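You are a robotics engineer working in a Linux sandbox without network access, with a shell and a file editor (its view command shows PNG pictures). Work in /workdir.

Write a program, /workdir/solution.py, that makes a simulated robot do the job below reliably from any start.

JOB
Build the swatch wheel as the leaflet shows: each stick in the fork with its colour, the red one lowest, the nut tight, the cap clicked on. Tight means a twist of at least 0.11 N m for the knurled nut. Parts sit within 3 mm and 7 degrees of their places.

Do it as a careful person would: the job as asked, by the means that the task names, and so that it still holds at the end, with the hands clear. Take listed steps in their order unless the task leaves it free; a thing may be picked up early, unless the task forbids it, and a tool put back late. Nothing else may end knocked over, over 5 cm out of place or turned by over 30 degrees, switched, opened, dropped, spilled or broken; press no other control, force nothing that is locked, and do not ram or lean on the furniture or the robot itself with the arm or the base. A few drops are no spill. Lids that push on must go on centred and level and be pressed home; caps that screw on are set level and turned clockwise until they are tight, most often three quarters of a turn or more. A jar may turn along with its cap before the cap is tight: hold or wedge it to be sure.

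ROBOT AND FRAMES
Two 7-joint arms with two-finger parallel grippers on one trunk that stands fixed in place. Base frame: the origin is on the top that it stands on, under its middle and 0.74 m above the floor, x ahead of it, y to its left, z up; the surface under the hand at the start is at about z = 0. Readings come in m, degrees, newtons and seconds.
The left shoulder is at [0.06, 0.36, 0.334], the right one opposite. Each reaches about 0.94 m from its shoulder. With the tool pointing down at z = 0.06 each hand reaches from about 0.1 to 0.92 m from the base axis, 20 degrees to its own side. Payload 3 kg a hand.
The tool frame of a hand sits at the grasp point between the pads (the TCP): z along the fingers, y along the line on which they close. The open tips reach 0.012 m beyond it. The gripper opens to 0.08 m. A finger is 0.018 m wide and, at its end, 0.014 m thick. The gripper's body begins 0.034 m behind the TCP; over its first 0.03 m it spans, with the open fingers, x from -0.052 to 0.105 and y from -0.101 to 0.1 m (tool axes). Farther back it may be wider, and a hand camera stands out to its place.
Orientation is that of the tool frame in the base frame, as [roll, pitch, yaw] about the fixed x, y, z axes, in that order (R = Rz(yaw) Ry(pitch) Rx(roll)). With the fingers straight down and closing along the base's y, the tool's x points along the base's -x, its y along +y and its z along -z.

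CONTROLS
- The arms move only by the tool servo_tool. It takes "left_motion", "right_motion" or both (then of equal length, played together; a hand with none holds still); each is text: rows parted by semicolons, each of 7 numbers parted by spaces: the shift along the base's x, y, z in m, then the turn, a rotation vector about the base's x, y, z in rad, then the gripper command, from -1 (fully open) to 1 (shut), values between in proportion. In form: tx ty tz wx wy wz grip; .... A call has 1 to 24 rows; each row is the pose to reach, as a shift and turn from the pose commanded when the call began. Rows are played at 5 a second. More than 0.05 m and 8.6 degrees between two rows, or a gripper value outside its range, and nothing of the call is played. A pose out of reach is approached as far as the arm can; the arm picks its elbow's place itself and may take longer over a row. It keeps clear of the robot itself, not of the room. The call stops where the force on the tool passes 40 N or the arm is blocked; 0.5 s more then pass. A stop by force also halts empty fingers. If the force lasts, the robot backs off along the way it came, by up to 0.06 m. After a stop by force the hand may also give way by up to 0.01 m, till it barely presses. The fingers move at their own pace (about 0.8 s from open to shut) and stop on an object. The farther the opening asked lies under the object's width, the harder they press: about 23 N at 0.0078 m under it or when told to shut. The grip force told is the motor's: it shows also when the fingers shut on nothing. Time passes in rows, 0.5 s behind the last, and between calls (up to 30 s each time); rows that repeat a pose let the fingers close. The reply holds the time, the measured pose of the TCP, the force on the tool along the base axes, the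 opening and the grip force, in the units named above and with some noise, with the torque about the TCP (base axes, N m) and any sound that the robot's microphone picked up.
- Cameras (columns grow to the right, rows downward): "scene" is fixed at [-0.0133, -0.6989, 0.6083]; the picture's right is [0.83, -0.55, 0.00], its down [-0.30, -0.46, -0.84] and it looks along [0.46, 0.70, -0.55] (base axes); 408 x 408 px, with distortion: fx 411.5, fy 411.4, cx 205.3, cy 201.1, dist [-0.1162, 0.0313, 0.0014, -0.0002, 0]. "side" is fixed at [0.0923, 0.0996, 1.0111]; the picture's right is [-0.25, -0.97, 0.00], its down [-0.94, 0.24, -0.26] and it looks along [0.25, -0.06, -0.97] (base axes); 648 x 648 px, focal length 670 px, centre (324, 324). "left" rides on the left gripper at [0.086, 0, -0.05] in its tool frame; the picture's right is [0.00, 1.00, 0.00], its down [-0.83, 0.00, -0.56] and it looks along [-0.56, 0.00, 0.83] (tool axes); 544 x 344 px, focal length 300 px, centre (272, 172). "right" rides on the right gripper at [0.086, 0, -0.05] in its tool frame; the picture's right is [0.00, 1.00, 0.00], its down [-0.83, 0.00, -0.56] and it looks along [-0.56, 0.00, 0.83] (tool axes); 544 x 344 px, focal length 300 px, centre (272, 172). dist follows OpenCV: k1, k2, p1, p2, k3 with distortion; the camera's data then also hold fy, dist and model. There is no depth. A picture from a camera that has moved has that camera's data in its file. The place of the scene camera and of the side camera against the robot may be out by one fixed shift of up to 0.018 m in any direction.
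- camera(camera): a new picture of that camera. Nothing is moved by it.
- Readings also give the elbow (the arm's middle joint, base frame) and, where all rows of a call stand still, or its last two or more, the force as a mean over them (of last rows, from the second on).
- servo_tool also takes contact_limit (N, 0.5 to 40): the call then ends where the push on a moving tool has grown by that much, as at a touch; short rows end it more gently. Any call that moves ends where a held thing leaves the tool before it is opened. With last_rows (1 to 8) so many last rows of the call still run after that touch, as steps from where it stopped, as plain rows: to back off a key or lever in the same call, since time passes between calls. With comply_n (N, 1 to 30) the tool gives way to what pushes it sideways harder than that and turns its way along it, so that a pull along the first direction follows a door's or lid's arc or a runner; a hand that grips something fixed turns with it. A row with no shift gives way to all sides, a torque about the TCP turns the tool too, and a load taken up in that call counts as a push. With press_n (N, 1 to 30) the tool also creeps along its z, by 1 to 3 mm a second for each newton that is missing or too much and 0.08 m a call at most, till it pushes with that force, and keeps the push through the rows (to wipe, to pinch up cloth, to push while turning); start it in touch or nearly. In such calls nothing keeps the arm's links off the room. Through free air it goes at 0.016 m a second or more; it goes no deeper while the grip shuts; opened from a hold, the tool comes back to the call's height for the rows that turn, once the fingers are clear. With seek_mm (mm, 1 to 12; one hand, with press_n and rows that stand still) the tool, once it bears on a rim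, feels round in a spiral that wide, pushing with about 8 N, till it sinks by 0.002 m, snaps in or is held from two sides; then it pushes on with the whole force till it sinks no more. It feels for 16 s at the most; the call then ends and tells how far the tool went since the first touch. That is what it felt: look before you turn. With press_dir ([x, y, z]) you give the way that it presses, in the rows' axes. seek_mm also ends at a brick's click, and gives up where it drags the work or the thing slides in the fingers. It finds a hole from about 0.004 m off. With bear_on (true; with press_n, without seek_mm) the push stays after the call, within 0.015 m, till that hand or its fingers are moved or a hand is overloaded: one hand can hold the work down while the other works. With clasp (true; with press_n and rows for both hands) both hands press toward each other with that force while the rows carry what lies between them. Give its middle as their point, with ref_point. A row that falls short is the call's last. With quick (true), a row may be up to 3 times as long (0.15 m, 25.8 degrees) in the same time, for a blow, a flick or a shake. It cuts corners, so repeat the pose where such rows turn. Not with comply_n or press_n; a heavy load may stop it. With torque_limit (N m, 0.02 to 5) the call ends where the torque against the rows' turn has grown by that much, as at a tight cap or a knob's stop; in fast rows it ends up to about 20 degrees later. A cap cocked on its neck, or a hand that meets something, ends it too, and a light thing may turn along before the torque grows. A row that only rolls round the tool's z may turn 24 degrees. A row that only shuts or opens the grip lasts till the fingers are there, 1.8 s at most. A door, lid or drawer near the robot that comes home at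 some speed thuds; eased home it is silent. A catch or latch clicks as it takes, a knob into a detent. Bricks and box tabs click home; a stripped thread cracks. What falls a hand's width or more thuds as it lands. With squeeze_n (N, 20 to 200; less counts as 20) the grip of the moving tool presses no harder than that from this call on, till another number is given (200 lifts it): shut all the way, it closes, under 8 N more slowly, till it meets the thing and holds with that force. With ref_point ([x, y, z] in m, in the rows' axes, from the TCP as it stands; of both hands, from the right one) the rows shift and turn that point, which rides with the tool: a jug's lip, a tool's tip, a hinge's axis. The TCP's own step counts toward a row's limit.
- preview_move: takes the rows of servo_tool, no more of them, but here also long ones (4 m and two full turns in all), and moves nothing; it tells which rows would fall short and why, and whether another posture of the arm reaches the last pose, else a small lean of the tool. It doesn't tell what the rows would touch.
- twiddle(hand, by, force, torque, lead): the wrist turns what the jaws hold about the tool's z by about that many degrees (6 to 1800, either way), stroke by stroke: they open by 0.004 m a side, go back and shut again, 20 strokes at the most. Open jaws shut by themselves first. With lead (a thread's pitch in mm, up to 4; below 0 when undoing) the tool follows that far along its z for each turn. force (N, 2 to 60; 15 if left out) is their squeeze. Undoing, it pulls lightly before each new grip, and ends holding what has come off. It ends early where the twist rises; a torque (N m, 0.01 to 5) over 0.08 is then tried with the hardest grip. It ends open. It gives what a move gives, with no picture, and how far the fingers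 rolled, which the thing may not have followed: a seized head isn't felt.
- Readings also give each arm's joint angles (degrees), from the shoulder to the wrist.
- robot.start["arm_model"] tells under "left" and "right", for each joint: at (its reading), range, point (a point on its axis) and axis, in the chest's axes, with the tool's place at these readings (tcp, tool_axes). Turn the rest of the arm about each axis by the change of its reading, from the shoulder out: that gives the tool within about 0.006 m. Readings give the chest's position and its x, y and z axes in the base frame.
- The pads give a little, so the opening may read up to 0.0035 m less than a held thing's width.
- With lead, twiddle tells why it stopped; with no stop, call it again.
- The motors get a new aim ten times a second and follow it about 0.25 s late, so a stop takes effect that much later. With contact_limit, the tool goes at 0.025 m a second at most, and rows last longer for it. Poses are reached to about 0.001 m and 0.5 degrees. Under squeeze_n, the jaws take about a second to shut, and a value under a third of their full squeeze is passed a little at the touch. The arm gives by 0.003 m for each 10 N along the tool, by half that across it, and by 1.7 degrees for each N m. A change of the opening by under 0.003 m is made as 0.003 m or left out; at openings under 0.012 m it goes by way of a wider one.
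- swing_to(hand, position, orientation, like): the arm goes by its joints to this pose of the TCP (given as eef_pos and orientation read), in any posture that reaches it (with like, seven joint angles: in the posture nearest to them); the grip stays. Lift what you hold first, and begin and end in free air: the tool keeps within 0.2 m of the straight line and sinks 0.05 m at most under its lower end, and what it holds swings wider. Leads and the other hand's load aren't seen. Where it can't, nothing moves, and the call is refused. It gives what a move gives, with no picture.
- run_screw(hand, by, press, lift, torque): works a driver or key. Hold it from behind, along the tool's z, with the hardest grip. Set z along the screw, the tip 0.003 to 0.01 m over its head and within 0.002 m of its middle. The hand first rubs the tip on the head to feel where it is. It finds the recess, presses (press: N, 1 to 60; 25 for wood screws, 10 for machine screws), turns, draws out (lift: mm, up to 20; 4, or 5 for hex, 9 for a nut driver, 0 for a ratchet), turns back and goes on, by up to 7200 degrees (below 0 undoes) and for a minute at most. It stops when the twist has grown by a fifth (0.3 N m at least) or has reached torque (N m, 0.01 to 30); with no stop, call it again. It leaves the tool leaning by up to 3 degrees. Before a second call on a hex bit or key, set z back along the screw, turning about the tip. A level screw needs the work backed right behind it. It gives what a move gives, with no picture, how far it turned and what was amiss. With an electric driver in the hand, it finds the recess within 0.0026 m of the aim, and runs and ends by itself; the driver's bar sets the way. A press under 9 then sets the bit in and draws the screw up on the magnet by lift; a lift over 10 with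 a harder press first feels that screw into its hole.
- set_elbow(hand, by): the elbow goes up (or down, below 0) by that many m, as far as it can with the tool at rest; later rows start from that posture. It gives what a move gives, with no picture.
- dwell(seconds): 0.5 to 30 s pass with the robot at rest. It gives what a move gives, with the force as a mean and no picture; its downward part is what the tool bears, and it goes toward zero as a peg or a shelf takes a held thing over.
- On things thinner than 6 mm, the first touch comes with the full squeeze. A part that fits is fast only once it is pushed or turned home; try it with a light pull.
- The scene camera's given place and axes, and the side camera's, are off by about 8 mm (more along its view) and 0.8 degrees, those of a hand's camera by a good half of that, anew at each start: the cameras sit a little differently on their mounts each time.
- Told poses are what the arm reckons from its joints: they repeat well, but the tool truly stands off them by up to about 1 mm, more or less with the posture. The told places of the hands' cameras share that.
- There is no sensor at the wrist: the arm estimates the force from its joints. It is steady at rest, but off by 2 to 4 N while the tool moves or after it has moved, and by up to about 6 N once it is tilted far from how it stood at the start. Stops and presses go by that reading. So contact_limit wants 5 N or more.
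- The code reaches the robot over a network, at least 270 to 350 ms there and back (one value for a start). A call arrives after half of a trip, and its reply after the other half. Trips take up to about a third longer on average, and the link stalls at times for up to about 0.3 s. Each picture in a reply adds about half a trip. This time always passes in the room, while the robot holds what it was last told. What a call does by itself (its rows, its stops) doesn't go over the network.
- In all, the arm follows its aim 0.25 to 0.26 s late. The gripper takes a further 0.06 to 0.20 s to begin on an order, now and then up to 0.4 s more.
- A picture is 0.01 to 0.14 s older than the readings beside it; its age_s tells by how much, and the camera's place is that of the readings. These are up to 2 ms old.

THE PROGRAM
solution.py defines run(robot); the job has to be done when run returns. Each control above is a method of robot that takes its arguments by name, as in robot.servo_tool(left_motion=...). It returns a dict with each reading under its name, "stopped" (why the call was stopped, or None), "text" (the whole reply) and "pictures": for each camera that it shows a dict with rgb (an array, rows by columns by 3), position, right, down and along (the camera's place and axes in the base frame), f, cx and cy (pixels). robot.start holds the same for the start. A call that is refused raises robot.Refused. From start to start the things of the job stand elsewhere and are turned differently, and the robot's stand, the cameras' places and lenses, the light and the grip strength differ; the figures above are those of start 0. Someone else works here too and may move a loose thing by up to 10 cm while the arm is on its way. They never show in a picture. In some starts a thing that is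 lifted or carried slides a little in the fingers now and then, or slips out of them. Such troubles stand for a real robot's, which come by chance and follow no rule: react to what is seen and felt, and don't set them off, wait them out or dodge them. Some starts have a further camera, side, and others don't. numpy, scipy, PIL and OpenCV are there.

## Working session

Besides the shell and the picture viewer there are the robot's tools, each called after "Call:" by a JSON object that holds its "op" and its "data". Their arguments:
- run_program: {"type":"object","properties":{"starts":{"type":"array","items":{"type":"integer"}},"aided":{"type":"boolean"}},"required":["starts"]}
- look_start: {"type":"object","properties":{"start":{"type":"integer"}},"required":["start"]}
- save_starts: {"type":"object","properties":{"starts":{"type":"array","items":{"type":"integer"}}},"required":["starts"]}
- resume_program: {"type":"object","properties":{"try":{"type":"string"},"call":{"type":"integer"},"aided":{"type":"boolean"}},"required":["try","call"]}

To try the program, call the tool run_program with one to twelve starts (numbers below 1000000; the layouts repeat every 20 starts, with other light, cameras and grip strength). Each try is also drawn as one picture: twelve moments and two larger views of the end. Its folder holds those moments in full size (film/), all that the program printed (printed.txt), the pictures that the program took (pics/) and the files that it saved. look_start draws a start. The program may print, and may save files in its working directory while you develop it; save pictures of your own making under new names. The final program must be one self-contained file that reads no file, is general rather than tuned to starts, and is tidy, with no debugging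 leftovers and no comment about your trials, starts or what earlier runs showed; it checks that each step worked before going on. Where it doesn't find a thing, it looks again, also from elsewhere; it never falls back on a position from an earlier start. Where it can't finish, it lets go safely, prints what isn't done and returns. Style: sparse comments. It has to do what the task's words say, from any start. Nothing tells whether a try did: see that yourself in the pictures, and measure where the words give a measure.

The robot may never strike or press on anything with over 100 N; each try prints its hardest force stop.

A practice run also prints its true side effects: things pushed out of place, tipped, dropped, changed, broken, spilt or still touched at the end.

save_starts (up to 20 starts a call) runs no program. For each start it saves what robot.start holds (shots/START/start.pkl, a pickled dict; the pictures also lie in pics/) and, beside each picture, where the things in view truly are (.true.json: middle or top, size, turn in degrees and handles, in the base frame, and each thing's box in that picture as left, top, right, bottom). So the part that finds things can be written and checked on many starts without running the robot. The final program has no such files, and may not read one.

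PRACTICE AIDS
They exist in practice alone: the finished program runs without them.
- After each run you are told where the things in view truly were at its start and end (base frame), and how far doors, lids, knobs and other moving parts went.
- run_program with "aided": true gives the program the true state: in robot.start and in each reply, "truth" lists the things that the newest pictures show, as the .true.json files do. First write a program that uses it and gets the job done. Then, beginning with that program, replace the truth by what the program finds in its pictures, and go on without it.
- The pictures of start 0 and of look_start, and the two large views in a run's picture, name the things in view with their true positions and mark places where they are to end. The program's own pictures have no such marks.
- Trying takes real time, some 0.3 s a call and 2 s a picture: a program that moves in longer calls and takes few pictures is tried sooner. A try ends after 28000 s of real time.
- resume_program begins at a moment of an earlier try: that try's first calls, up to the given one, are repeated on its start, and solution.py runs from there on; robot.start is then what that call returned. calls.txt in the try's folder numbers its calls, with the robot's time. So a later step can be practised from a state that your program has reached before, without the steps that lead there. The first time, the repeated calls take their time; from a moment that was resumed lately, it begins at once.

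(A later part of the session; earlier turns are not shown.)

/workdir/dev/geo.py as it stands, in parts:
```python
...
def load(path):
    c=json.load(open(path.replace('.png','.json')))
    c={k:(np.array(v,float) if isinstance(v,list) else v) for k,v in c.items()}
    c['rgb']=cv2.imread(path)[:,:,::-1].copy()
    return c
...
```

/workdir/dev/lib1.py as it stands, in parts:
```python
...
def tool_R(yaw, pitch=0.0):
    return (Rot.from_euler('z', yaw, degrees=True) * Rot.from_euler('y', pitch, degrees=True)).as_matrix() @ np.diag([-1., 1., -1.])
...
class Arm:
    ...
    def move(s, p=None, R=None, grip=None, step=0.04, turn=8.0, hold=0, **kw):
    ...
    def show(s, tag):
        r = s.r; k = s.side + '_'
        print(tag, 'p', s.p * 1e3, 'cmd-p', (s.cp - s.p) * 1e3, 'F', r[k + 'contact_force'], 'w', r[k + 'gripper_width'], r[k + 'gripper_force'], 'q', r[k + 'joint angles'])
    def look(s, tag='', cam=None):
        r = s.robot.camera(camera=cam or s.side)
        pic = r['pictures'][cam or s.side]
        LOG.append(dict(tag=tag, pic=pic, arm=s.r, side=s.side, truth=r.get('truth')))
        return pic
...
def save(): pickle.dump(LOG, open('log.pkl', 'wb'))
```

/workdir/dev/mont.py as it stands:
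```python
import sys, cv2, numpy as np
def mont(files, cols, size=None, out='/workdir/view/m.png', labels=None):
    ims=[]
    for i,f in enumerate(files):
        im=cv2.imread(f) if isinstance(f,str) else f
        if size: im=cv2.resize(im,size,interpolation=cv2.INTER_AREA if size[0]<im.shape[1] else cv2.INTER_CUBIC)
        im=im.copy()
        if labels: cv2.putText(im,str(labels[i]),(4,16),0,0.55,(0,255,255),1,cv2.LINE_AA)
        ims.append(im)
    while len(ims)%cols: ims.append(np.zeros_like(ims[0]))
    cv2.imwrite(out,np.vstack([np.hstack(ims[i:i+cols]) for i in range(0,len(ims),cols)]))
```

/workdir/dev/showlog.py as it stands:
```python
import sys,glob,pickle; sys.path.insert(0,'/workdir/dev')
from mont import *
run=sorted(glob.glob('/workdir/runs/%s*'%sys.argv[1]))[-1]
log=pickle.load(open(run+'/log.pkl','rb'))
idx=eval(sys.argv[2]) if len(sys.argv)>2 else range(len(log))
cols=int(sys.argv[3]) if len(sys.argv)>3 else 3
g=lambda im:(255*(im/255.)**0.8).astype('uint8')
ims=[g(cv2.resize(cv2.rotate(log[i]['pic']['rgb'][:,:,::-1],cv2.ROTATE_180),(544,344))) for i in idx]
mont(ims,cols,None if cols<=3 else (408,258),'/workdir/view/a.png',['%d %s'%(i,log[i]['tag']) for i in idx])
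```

```bash
cd /workdir; cat runs/007*/printed.txt | head -64
```

```text
arrive   [0.25 0.34 0.  ] [-0.  -0.  -0.1] hole [0.23 0.41 0.  ] [-0.3, 0.7, -0.2] [40.2, 7.9, 10.3, 141.8, -2.8, 30.6, 38.9]
dwell    [0.15 0.34 0.3 ] [-0.  -0.  -0.1] hole [0.13 0.41 0.3 ] [-0.2, 0.7, -0.2] [40.3, 7.8, 10.3, 141.8, -2.8, 30.6, 39.0]
dwell    [0.15 0.34 0.3 ] [-0.  -0.  -0.1] hole [0.13 0.41 0.3 ] [-0.2, 0.8, -0.2] [40.3, 7.8, 10.3, 141.8, -2.8, 30.6, 39.0]
still    [0.15 0.34 0.3 ] [-0.  -0.  -0.1] hole [0.13 0.41 0.3 ] [-0.3, 0.7, -0.2] [40.3, 7.8, 10.3, 141.8, -2.8, 30.6, 39.0]
still    [0.15 0.34 0.3 ] [-0.  -0.  -0.1] hole [0.13 0.41 0.3 ] [-0.3, 0.8, -0.2] [40.3, 7.8, 10.3, 141.8, -2.8, 30.6, 39.0]
still    [0.15 0.34 0.3 ] [-0.  -0.  -0.1] hole [0.13 0.41 0.3 ] [-0.3, 0.8, -0.1] [40.3, 7.8, 10.3, 141.8, -2.8, 30.6, 39.0]
again    [0.05 0.34 0.5 ] [-0.  -0.  -0.1] hole [0.03 0.41 0.5 ] [-0.2, 0.5, 0.0] [40.2, 7.8, 10.3, 141.8, -2.8, 30.6, 39.0]
again    [-0.05  0.34  0.2 ] [-0.  -0.  -0.1] hole [-0.07  0.41  0.2 ] [1.6, 0.8, 0.6] [40.2, 7.8, 10.4, 141.8, -2.9, 30.5, 39.0]
again    [ 0.45 -0.26  0.5 ] [-0.  -0.  -0.1] hole [ 0.43 -0.19  0.5 ] [0.5, -0.4, 1.2] [40.0, 7.7, 10.4, 141.9, -2.8, 30.6, 38.9]
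down2    [0.45 0.04 0.3 ] [-0.  -0.  -0.1] hole [0.43 0.11 0.3 ] [0.5, -0.7, 1.4] [40.1, 8.0, 10.4, 141.9, -3.0, 30.3, 39.0]
down2    [ 0.35 -0.16 -0.3 ] [-0.1  -0.02 -0.1 ] hole [ 0.33 -0.1  -0.3 ] [1.2, -1.5, 0.9] [40.1, 8.4, 10.3, 141.9, -3.1, 29.9, 39.1]
down2    [ 0.55 -0.16 -0.2 ] [-0.1  -0.02 -0.1 ] hole [ 0.53 -0.1  -0.2 ] [1.0, -1.5, 1.0] [40.1, 8.7, 10.3, 141.9, -3.3, 29.6, 39.2]
down2    [ 0.35 -0.16  0.2 ] [-0.1  -0.02 -0.1 ] hole [ 0.33 -0.1   0.2 ] [1.3, -1.2, 0.9] [40.1, 8.9, 10.3, 141.9, -3.3, 29.4, 39.3]
down2    [ 0.35 -0.06  0.2 ] [-0.  -0.  -0.1] hole [0.33 0.01 0.2 ] [0.4, -1.3, 0.9] [40.1, 9.2, 10.2, 141.9, -3.5, 29.1, 39.4]
down2    [0.15 0.04 0.3 ] [-0.  -0.  -0.1] hole [0.13 0.11 0.3 ] [0.3, -1.4, 0.5] [40.1, 9.5, 10.2, 141.9, -3.6, 28.8, 39.5]
down8    [ 0.45 -0.16 -0.1 ] [-0.1  -0.02 -0.1 ] hole [ 0.43 -0.1  -0.1 ] [0.9, -2.5, 0.4] [40.2, 10.8, 10.0, 141.9, -4.1, 27.6, 39.8]
down8    [0.85 0.04 0.  ] [-0.1  -0.02 -0.1 ] hole [0.83 0.1  0.  ] [0.2, -2.5, 0.4] [40.3, 12.1, 9.8, 141.7, -4.7, 26.5, 40.2]
down8    [0.55 0.14 0.7 ] [-0.  -0.  -0.1] hole [0.53 0.21 0.7 ] [0.8, -2.8, -0.6] [40.5, 13.2, 9.6, 141.7, -5.2, 25.4, 40.6]
x.2      [0.25 0.14 0.6 ] [-0.  -0.  -0.1] hole [0.23 0.21 0.6 ] [0.8, -2.8, -0.7] [40.5, 13.2, 9.6, 141.7, -5.2, 25.4, 40.6]
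x.2      [0.05 0.14 0.6 ] [-0.  -0.  -0.1] hole [0.03 0.21 0.6 ] [0.7, -2.7, -0.6] [40.5, 13.2, 9.6, 141.7, -5.2, 25.4, 40.6]
x.2      [-0.15  0.14  0.6 ] [-0.  -0.  -0.1] hole [-0.17  0.21  0.6 ] [0.8, -2.7, -0.6] [40.5, 13.2, 9.6, 141.7, -5.2, 25.4, 40.6]
x.2      [ 0.45 -0.56  0.7 ] [-0.  -0.  -0.1] hole [ 0.43 -0.49  0.7 ] [0.9, -2.7, -1.0] [40.4, 13.2, 9.6, 141.7, -5.2, 25.4, 40.5]
x.2      [ 0.15 -0.56  0.6 ] [-0.  -0.  -0.1] hole [ 0.13 -0.49  0.6 ] [0.8, -2.7, -1.0] [40.4, 13.2, 9.6, 141.7, -5.2, 25.4, 40.5]
x.2      [ 0.35 -0.16  0.7 ] [-0.  -0.  -0.1] hole [ 0.33 -0.09  0.7 ] [0.7, -2.5, -1.0] [40.4, 13.2, 9.6, 141.6, -5.2, 25.4, 40.5]
x.2      [0.35 0.34 0.3 ] [-0.  -0.  -0.1] hole [0.33 0.41 0.3 ] [0.8, -2.7, -1.1] [40.4, 13.3, 9.5, 141.5, -5.2, 25.5, 40.5]
x.2      [0.15 0.34 0.3 ] [-0.  -0.  -0.1] hole [0.13 0.41 0.3 ] [0.7, -2.6, -1.1] [40.4, 13.3, 9.5, 141.5, -5.2, 25.5, 40.5]
y-.2     [0.15 0.54 0.3 ] [-0.  -0.  -0.1] hole [0.13 0.61 0.3 ] [0.7, -2.7, -1.1] [40.4, 13.3, 9.5, 141.5, -5.2, 25.5, 40.5]
y-.2     [0.15 0.74 0.3 ] [-0.  -0.  -0.1] hole [0.13 0.81 0.3 ] [0.7, -2.7, -1.1] [40.4, 13.3, 9.5, 141.5, -5.2, 25.5, 40.5]
y-.2     [0.05 0.14 0.1 ] [-0.  -0.  -0.1] hole [0.03 0.21 0.1 ] [0.6, -2.2, -1.0] [40.4, 13.2, 9.5, 141.6, -5.2, 25.4, 40.4]
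y-.2     [-0.05  0.34  0.  ] [-0.  -0.  -0.1] hole [-0.07  0.41  0.  ] [0.6, -2.2, -1.0] [40.4, 13.2, 9.5, 141.6, -5.2, 25.4, 40.4]
y-.2     [0.05 0.54 0.1 ] [-0.  -0.  -0.1] hole [0.03 0.61 0.1 ] [0.6, -2.2, -1.1] [40.4, 13.2, 9.5, 141.6, -5.2, 25.4, 40.4]
y-.2     [0.05 0.74 0.1 ] [-0.  -0.  -0.1] hole [0.03 0.81 0.1 ] [0.6, -2.2, -1.1] [40.4, 13.2, 9.5, 141.6, -5.2, 25.4, 40.4]
arrive   [0.38 0.08 0.  ] [ 0.04 -0.14 -0.1 ] hole [0.37 0.02 0.07] [-0.3, 0.4, 0.2] [35.2, 3.0, 23.8, 148.8, -2.8, 28.4, -90.4]
dwell    [0.28 0.08 0.3 ] [ 0.04 -0.14 -0.1 ] hole [0.27 0.02 0.37] [-0.4, 0.4, 0.1] [35.2, 3.0, 23.8, 148.8, -2.7, 28.4, -90.4]
dwell    [0.28 0.08 0.3 ] [ 0.04 -0.14 -0.1 ] hole [0.27 0.02 0.37] [-0.4, 0.4, 0.1] [35.2, 3.0, 23.8, 148.8, -2.7, 28.4, -90.4]
still    [0.28 0.08 0.3 ] [ 0.04 -0.14 -0.1 ] hole [0.27 0.02 0.37] [-0.3, 0.4, 0.1] [35.2, 3.0, 23.8, 148.8, -2.7, 28.4, -90.4]
still    [0.28 0.08 0.3 ] [ 0.04 -0.14 -0.1 ] hole [0.27 0.02 0.37] [-0.3, 0.5, 0.1] [35.2, 3.0, 23.8, 148.8, -2.7, 28.4, -90.4]
still    [0.28 0.08 0.3 ] [ 0.04 -0.14 -0.1 ] hole [0.27 0.02 0.37] [-0.3, 0.5, 0.1] [35.2, 3.0, 23.8, 148.8, -2.7, 28.4, -90.4]
again    [ 0.18 -0.12  0.1 ] [ 0.04 -0.14 -0.1 ] hole [ 0.17 -0.18  0.17] [0.3, 1.1, 0.5] [35.2, 3.0, 23.9, 148.9, -2.7, 28.3, -90.4]
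again    [ 0.08 -0.22 -0.4 ] [ 0.04 -0.14 -0.1 ] hole [ 0.07 -0.28 -0.33] [0.8, 0.2, 0.8] [35.1, 3.1, 23.9, 148.9, -2.8, 28.3, -90.4]
again    [ 0.18 -0.02 -0.1 ] [ 0.04 -0.14 -0.1 ] hole [ 0.17 -0.08 -0.03] [-0.4, -1.5, 0.1] [35.1, 3.0, 24.0, 148.9, -2.8, 28.3, -90.4]
down2    [ 0.08 -0.02 -0.2 ] [-0.05 -0.09 -0.1 ] hole [ 0.06 -0.09 -0.13] [-1.1, -1.6, 0.3] [35.1, 3.4, 23.9, 148.9, -3.2, 28.0, -90.1]
down2    [ 0.18 -0.02 -0.1 ] [ 0.04 -0.14 -0.1 ] hole [ 0.17 -0.08 -0.03] [-0.9, -1.4, 0.1] [35.1, 3.7, 23.9, 148.9, -3.5, 27.7, -89.9]
down2    [ 0.28 -0.02 -0.1 ] [ 0.04 -0.14 -0.1 ] hole [ 0.27 -0.08 -0.03] [-0.2, -1.1, -0.2] [35.1, 4.1, 23.8, 148.9, -3.8, 27.3, -89.6]
down2    [0.28 0.28 0.4 ] [ 0.04 -0.14 -0.1 ] hole [0.27 0.22 0.47] [-0.4, -1.6, -0.1] [35.1, 4.4, 23.8, 148.9, -4.1, 27.1, -89.4]
down2    [0.08 0.08 0.4 ] [ 0.04 -0.14 -0.1 ] hole [0.07 0.02 0.47] [-0.2, -2.1, -0.6] [35.1, 4.7, 23.7, 148.9, -4.4, 26.8, -89.2]
down2    [ 0.18 -0.02  0.  ] [ 0.04 -0.14 -0.1 ] hole [ 0.17 -0.08  0.07] [0.0, -2.0, 0.3] [35.1, 5.1, 23.6, 148.9, -4.8, 26.5, -89.0]
down8    [0.08 0.08 0.2 ] [ 0.04 -0.14 -0.1 ] hole [0.07 0.02 0.27] [0.3, -2.4, 0.1] [35.3, 6.5, 23.2, 148.9, -6.3, 25.2, -87.9]
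down8    [0.48 0.08 0.2 ] [ 0.04 -0.14 -0.1 ] hole [0.47 0.02 0.27] [0.2, -1.8, 0.1] [35.5, 8.0, 22.7, 148.8, -7.8, 24.0, -86.8]
down8    [ 0.48 -0.02  0.  ] [ 0.04 -0.14 -0.1 ] hole [ 0.47 -0.08  0.07] [0.0, -1.0, 0.7] [35.8, 9.4, 22.0, 148.6, -9.4, 22.8, -85.7]
x.2      [ 0.28 -0.12  0.  ] [ 0.04 -0.14 -0.1 ] hole [ 0.27 -0.18  0.07] [0.0, -1.0, 0.6] [35.8, 9.4, 22.0, 148.6, -9.4, 22.8, -85.7]
x.2      [ 0.08 -0.12  0.  ] [ 0.04 -0.14 -0.1 ] hole [ 0.07 -0.18  0.07] [0.0, -1.0, 0.6] [35.8, 9.4, 22.0, 148.6, -9.4, 22.8, -85.7]
x.2      [-0.12 -0.12  0.  ] [ 0.04 -0.14 -0.1 ] hole [-0.13 -0.18  0.07] [0.0, -1.0, 0.7] [35.8, 9.4, 22.0, 148.6, -9.4, 22.8, -85.7]
x.2      [-0.32 -0.12  0.  ] [ 0.04 -0.14 -0.1 ] hole [-0.33 -0.18  0.07] [0.0, -1.0, 0.7] [35.8, 9.4, 22.0, 148.6, -9.4, 22.8, -85.7]
x.2      [0.58 0.08 0.1 ] [ 0.04 -0.14 -0.1 ] hole [0.57 0.02 0.17] [-0.4, -0.6, 0.6] [35.7, 9.5, 22.0, 148.5, -9.4, 22.9, -85.7]
x.2      [0.18 0.18 0.2 ] [ 0.04 -0.14 -0.1 ] hole [0.17 0.12 0.27] [-0.3, -0.6, 0.7] [35.7, 9.5, 22.0, 148.5, -9.4, 22.9, -85.7]
x.2      [-0.02  0.18  0.2 ] [ 0.04 -0.14 -0.1 ] hole [-0.03  0.12  0.27] [-0.3, -0.5, 0.7] [35.7, 9.5, 22.0, 148.5, -9.4, 22.9, -85.7]
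x.2      [ 0.68 -0.22  0.2 ] [ 0.04 -0.14 -0.1 ] hole [ 0.67 -0.28  0.27] [-0.2, -0.7, 0.8] [35.7, 9.5, 22.0, 148.5, -9.4, 22.9, -85.8]
y-.2     [ 0.58 -0.02  0.2 ] [ 0.04 -0.14 -0.1 ] hole [ 0.57 -0.08  0.27] [-0.4, -0.6, 0.8] [35.7, 9.5, 22.0, 148.5, -9.4, 22.8, -85.8]
y-.2     [0.58 0.18 0.2 ] [ 0.04 -0.14 -0.1 ] hole [0.57 0.12 0.27] [-0.5, -0.5, 0.8] [35.7, 9.5, 22.0, 148.5, -9.4, 22.8, -85.8]
y-.2     [0.58 0.38 0.2 ] [ 0.04 -0.14 -0.1 ] hole [0.57 0.32 0.27] [-0.5, -0.5, 0.8] [35.7, 9.5, 22.0, 148.5, -9.4, 22.8, -85.8]
y-.2     [0.58 0.58 0.2 ] [ 0.04 -0.14 -0.1 ] hole [0.57 0.52 0.27] [-0.5, -0.5, 0.8] [35.7, 9.5, 22.0, 148.5, -9.4, 22.8, -85.8]
y-.2     [-0.12 -0.12 -0.1 ] [ 0.04 -0.14 -0.1 ] hole [-0.13 -0.18 -0.03] [-0.3, -0.4, 0.5] [35.6, 9.4, 22.0, 148.7, -9.4, 22.8, -85.9]
y-.2     [-0.02  0.18  0.  ] [ 0.04 -0.14 -0.1 ] hole [-0.03  0.12  0.07] [-0.4, -0.4, 0.5] [35.6, 9.4, 22.0, 148.7, -9.3, 22.8, -85.9]
```

```bash
cd /workdir; python3 - <<'E'
import sys,glob,pickle; sys.path.insert(0,'dev')
from mont import *
log=pickle.load(open('runs/006_start0/log.pkl','rb'))
ims=[cv2.rotate(l['pic']['rgb'][:,:,::-1],cv2.ROTATE_180) for l in log]
def cr(i,x=260,y=140,r=70): return cv2.resize(ims[i][max(y-r,0):y+r,x-r:x+r],(400,400),interpolation=cv2.INTER_CUBIC)
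idx=[10,12,13,14,15,16,17]
mont([cr(i) for i in idx[:-1]]+[cr(17,260,200,140),cr(4,260,70,70)],4,None,'view/a.png',[log[i]['tag'] for i in idx]+['c'])
E
```

```text
(no output)
```

View /workdir/view/a.png

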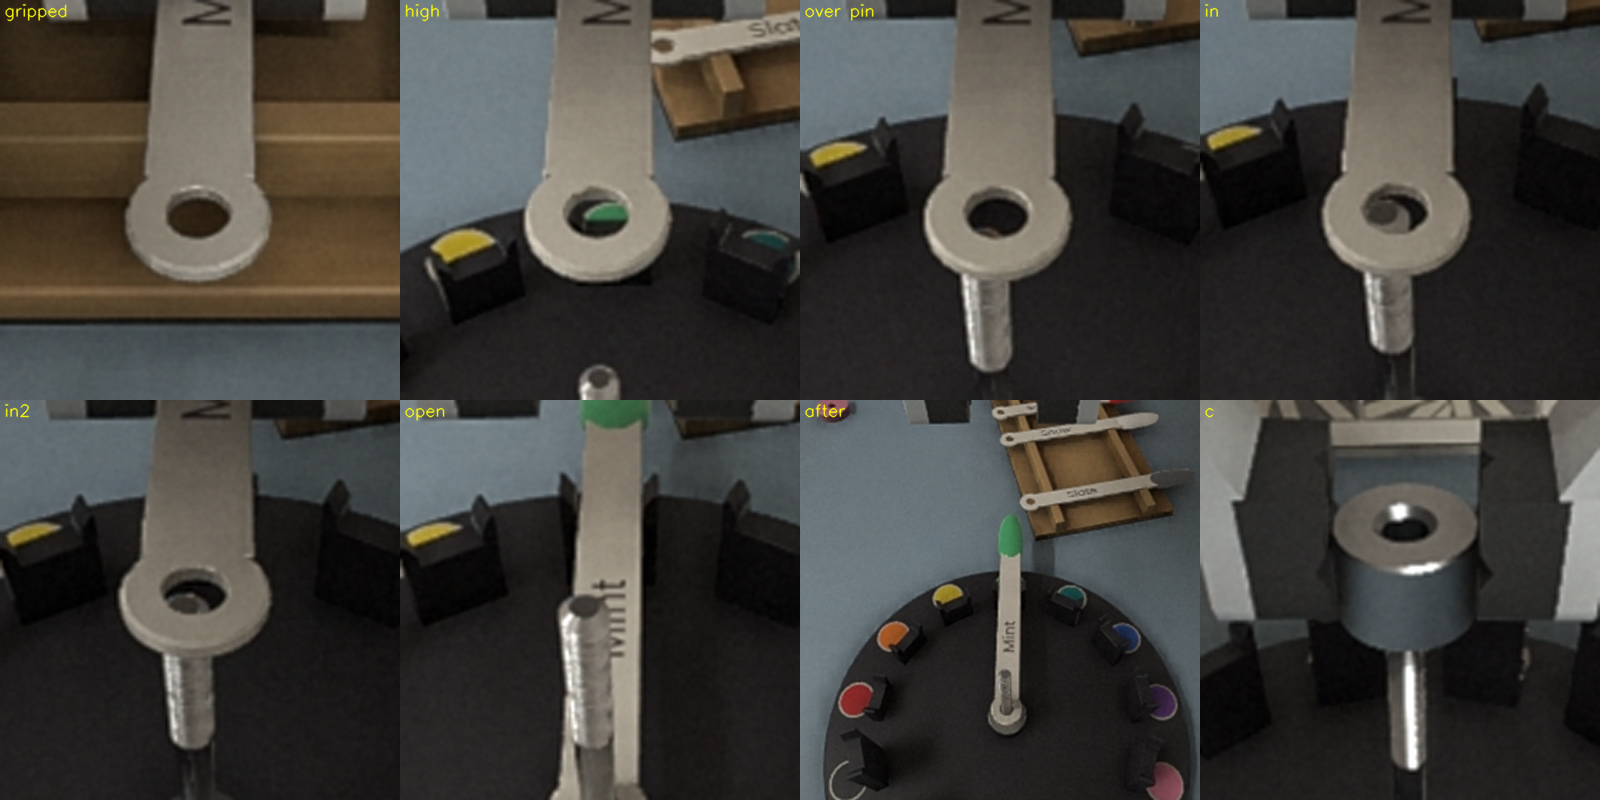

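```bash
cd /workdir
cat dev/lib1.py > solution.py; cat >> solution.py <<'E'

def run(robot):
    try: go(robot)
    finally: save()

def go(robot):
    L, Rr = Arm(robot, 'left'), Arm(robot, 'right')
    Z = np.array([0, 0, 1.])
    def cam_at(a, c, yaw, pitch):
        R = tool_R(yaw, pitch)
        a.move(np.array(c) - R @ [0.086, 0, -0.05], R, step=0.048, hold=1); a.show('s'); a.look('survey')
    for a, s in ((L, 1), (Rr, -1)):
        a.move(a.cp + [-0.03, 0, 0.38 - a.cp[2]], step=0.048)
        cam_at(a, [0.33, 0.33 * s, 0.50], 0, 30)
    for a, s in ((L, 1), (Rr, -1)):
        cam_at(a, [0.30, 0.05 * s, 0.50], 0, 30)
        cam_at(a, [0.36, 0.33 * s, 0.50], 0, 10)
E
```

```text
(no output)
```

Call:
{"op": "run_program", "data": {"starts": [5]}}

```text
start 5: the program ran to its end; ended at 19 s after 14 calls; force stops 0; side effects: none; picture: runs/008_start5/film.png
truly, at the start (base frame, m): hub collar middle [0.46, -0.089, 0.006], turned 56.0 degrees; red display stick middle [0.334, 0.181, 0.018], turned 24.0 degrees; orange display stick middle [0.245, -0.308, 0.018], turned -4.0 degrees; yellow display stick middle [0.295, 0.268, 0.018], turned 24.0 degrees; green display stick middle [0.359, 0.122, 0.018], turned 24.0 degrees; teal display stick middle [0.24, -0.372, 0.018], turned -4.0 degrees; blue display stick middle [0.321, 0.21, 0.018], turned 24.0 degrees; purple display stick middle [0.247, -0.277, 0.018], turned -4.0 degrees; pink display stick middle [0.236, -0.436, 0.018], turned -4.0 degrees; white display stick middle [0.347, 0.151, 0.018], turned 24.0 degrees; beige display stick middle [0.242, -0.34, 0.018], turned -4.0 degrees; brown display stick middle [0.308, 0.239, 0.018], turned 24.0 degrees; grey display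 stick middle [0.372, 0.093, 0.018], turned 24.0 degrees; black display stick middle [0.238, -0.404, 0.018], turned -4.0 degrees; hub washer middle [0.165, 0.086, 0.004], turned -136.0 degrees; knurled nut middle [0.392, -0.279, 0.006], turned -94.0 degrees
truly, at the end (base frame, m): hub collar middle [0.46, -0.089, 0.006], turned 56.0 degrees; red display stick middle [0.334, 0.181, 0.018], turned 24.0 degrees; orange display stick middle [0.245, -0.308, 0.018], turned -4.0 degrees; yellow display stick middle [0.295, 0.268, 0.018], turned 24.0 degrees; green display stick middle [0.359, 0.122, 0.018], turned 24.0 degrees; teal display stick middle [0.24, -0.372, 0.018], turned -4.0 degrees; blue display stick middle [0.321, 0.21, 0.018], turned 24.0 degrees; purple display stick middle [0.247, -0.277, 0.018], turned -4.0 degrees; pink display stick middle [0.236, -0.436, 0.018], turned -4.0 degrees; white display stick middle [0.347, 0.151, 0.018], turned 24.0 degrees; beige display stick middle [0.242, -0.34, 0.018], turned -4.0 degrees; brown display stick middle [0.308, 0.239, 0.018], turned 24.0 degrees; grey display stick middle [0.372, 0.093, 0.018], turned 24.0 degrees; black display stick middle [0.238, -0.404, 0.018], turned -4.0 degrees; hub washer middle [0.165, 0.086, 0.004], turned -136.0 degrees; knurled nut middle [0.392, -0.279, 0.006], turned -94.0 degrees
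s p [379.4 329.2 413.6] cmd-p [0.08 0.8  0.1 ] F [-0.9, 0.8, -0.9] w 0.0799 0.1 q [-7.0, -22.9, 9.3, 127.6, 4.2, 104.9, 0.6]
s p [ 379.3 -329.9  414. ] cmd-p [ 0.18 -0.1  -0.3 ] F [1.6, 0.2, 1.1] w 0.0799 0.0 q [6.3, -22.6, -2.0, 127.7, 1.7, 104.7, 4.8]
s p [349.1  49.8 414. ] cmd-p [ 0.38  0.2  -0.3 ] F [-2.5, 1.1, -2.5] w 0.0799 0.0 q [5.7, -11.3, 29.7, 116.0, 21.8, 99.2, 32.1]
s p [436.1 329.9 436.4] cmd-p [-0.09  0.1  -0.57] F [-1.9, 0.3, -0.6] w 0.0799 0.2 q [-7.7, -26.8, 9.6, 128.2, 4.5, 88.2, 0.2]
s p [349.5 -50.1 413.9] cmd-p [-0.02  0.1  -0.2 ] F [-0.5, 0.0, 0.4] w 0.0799 0.0 q [18.5, -10.2, 17.9, 116.1, 20.2, 98.5, 33.9]
s p [ 436.2 -330.9  436. ] cmd-p [-0.19  0.9  -0.17] F [-0.2, -0.8, 0.2] w 0.0799 0.2 q [5.5, -26.4, -1.1, 128.4, 0.2, 87.9, 4.4]
```

```bash
cd /workdir; python3 dev/showlog.py 008
```

```text
(no output)
```

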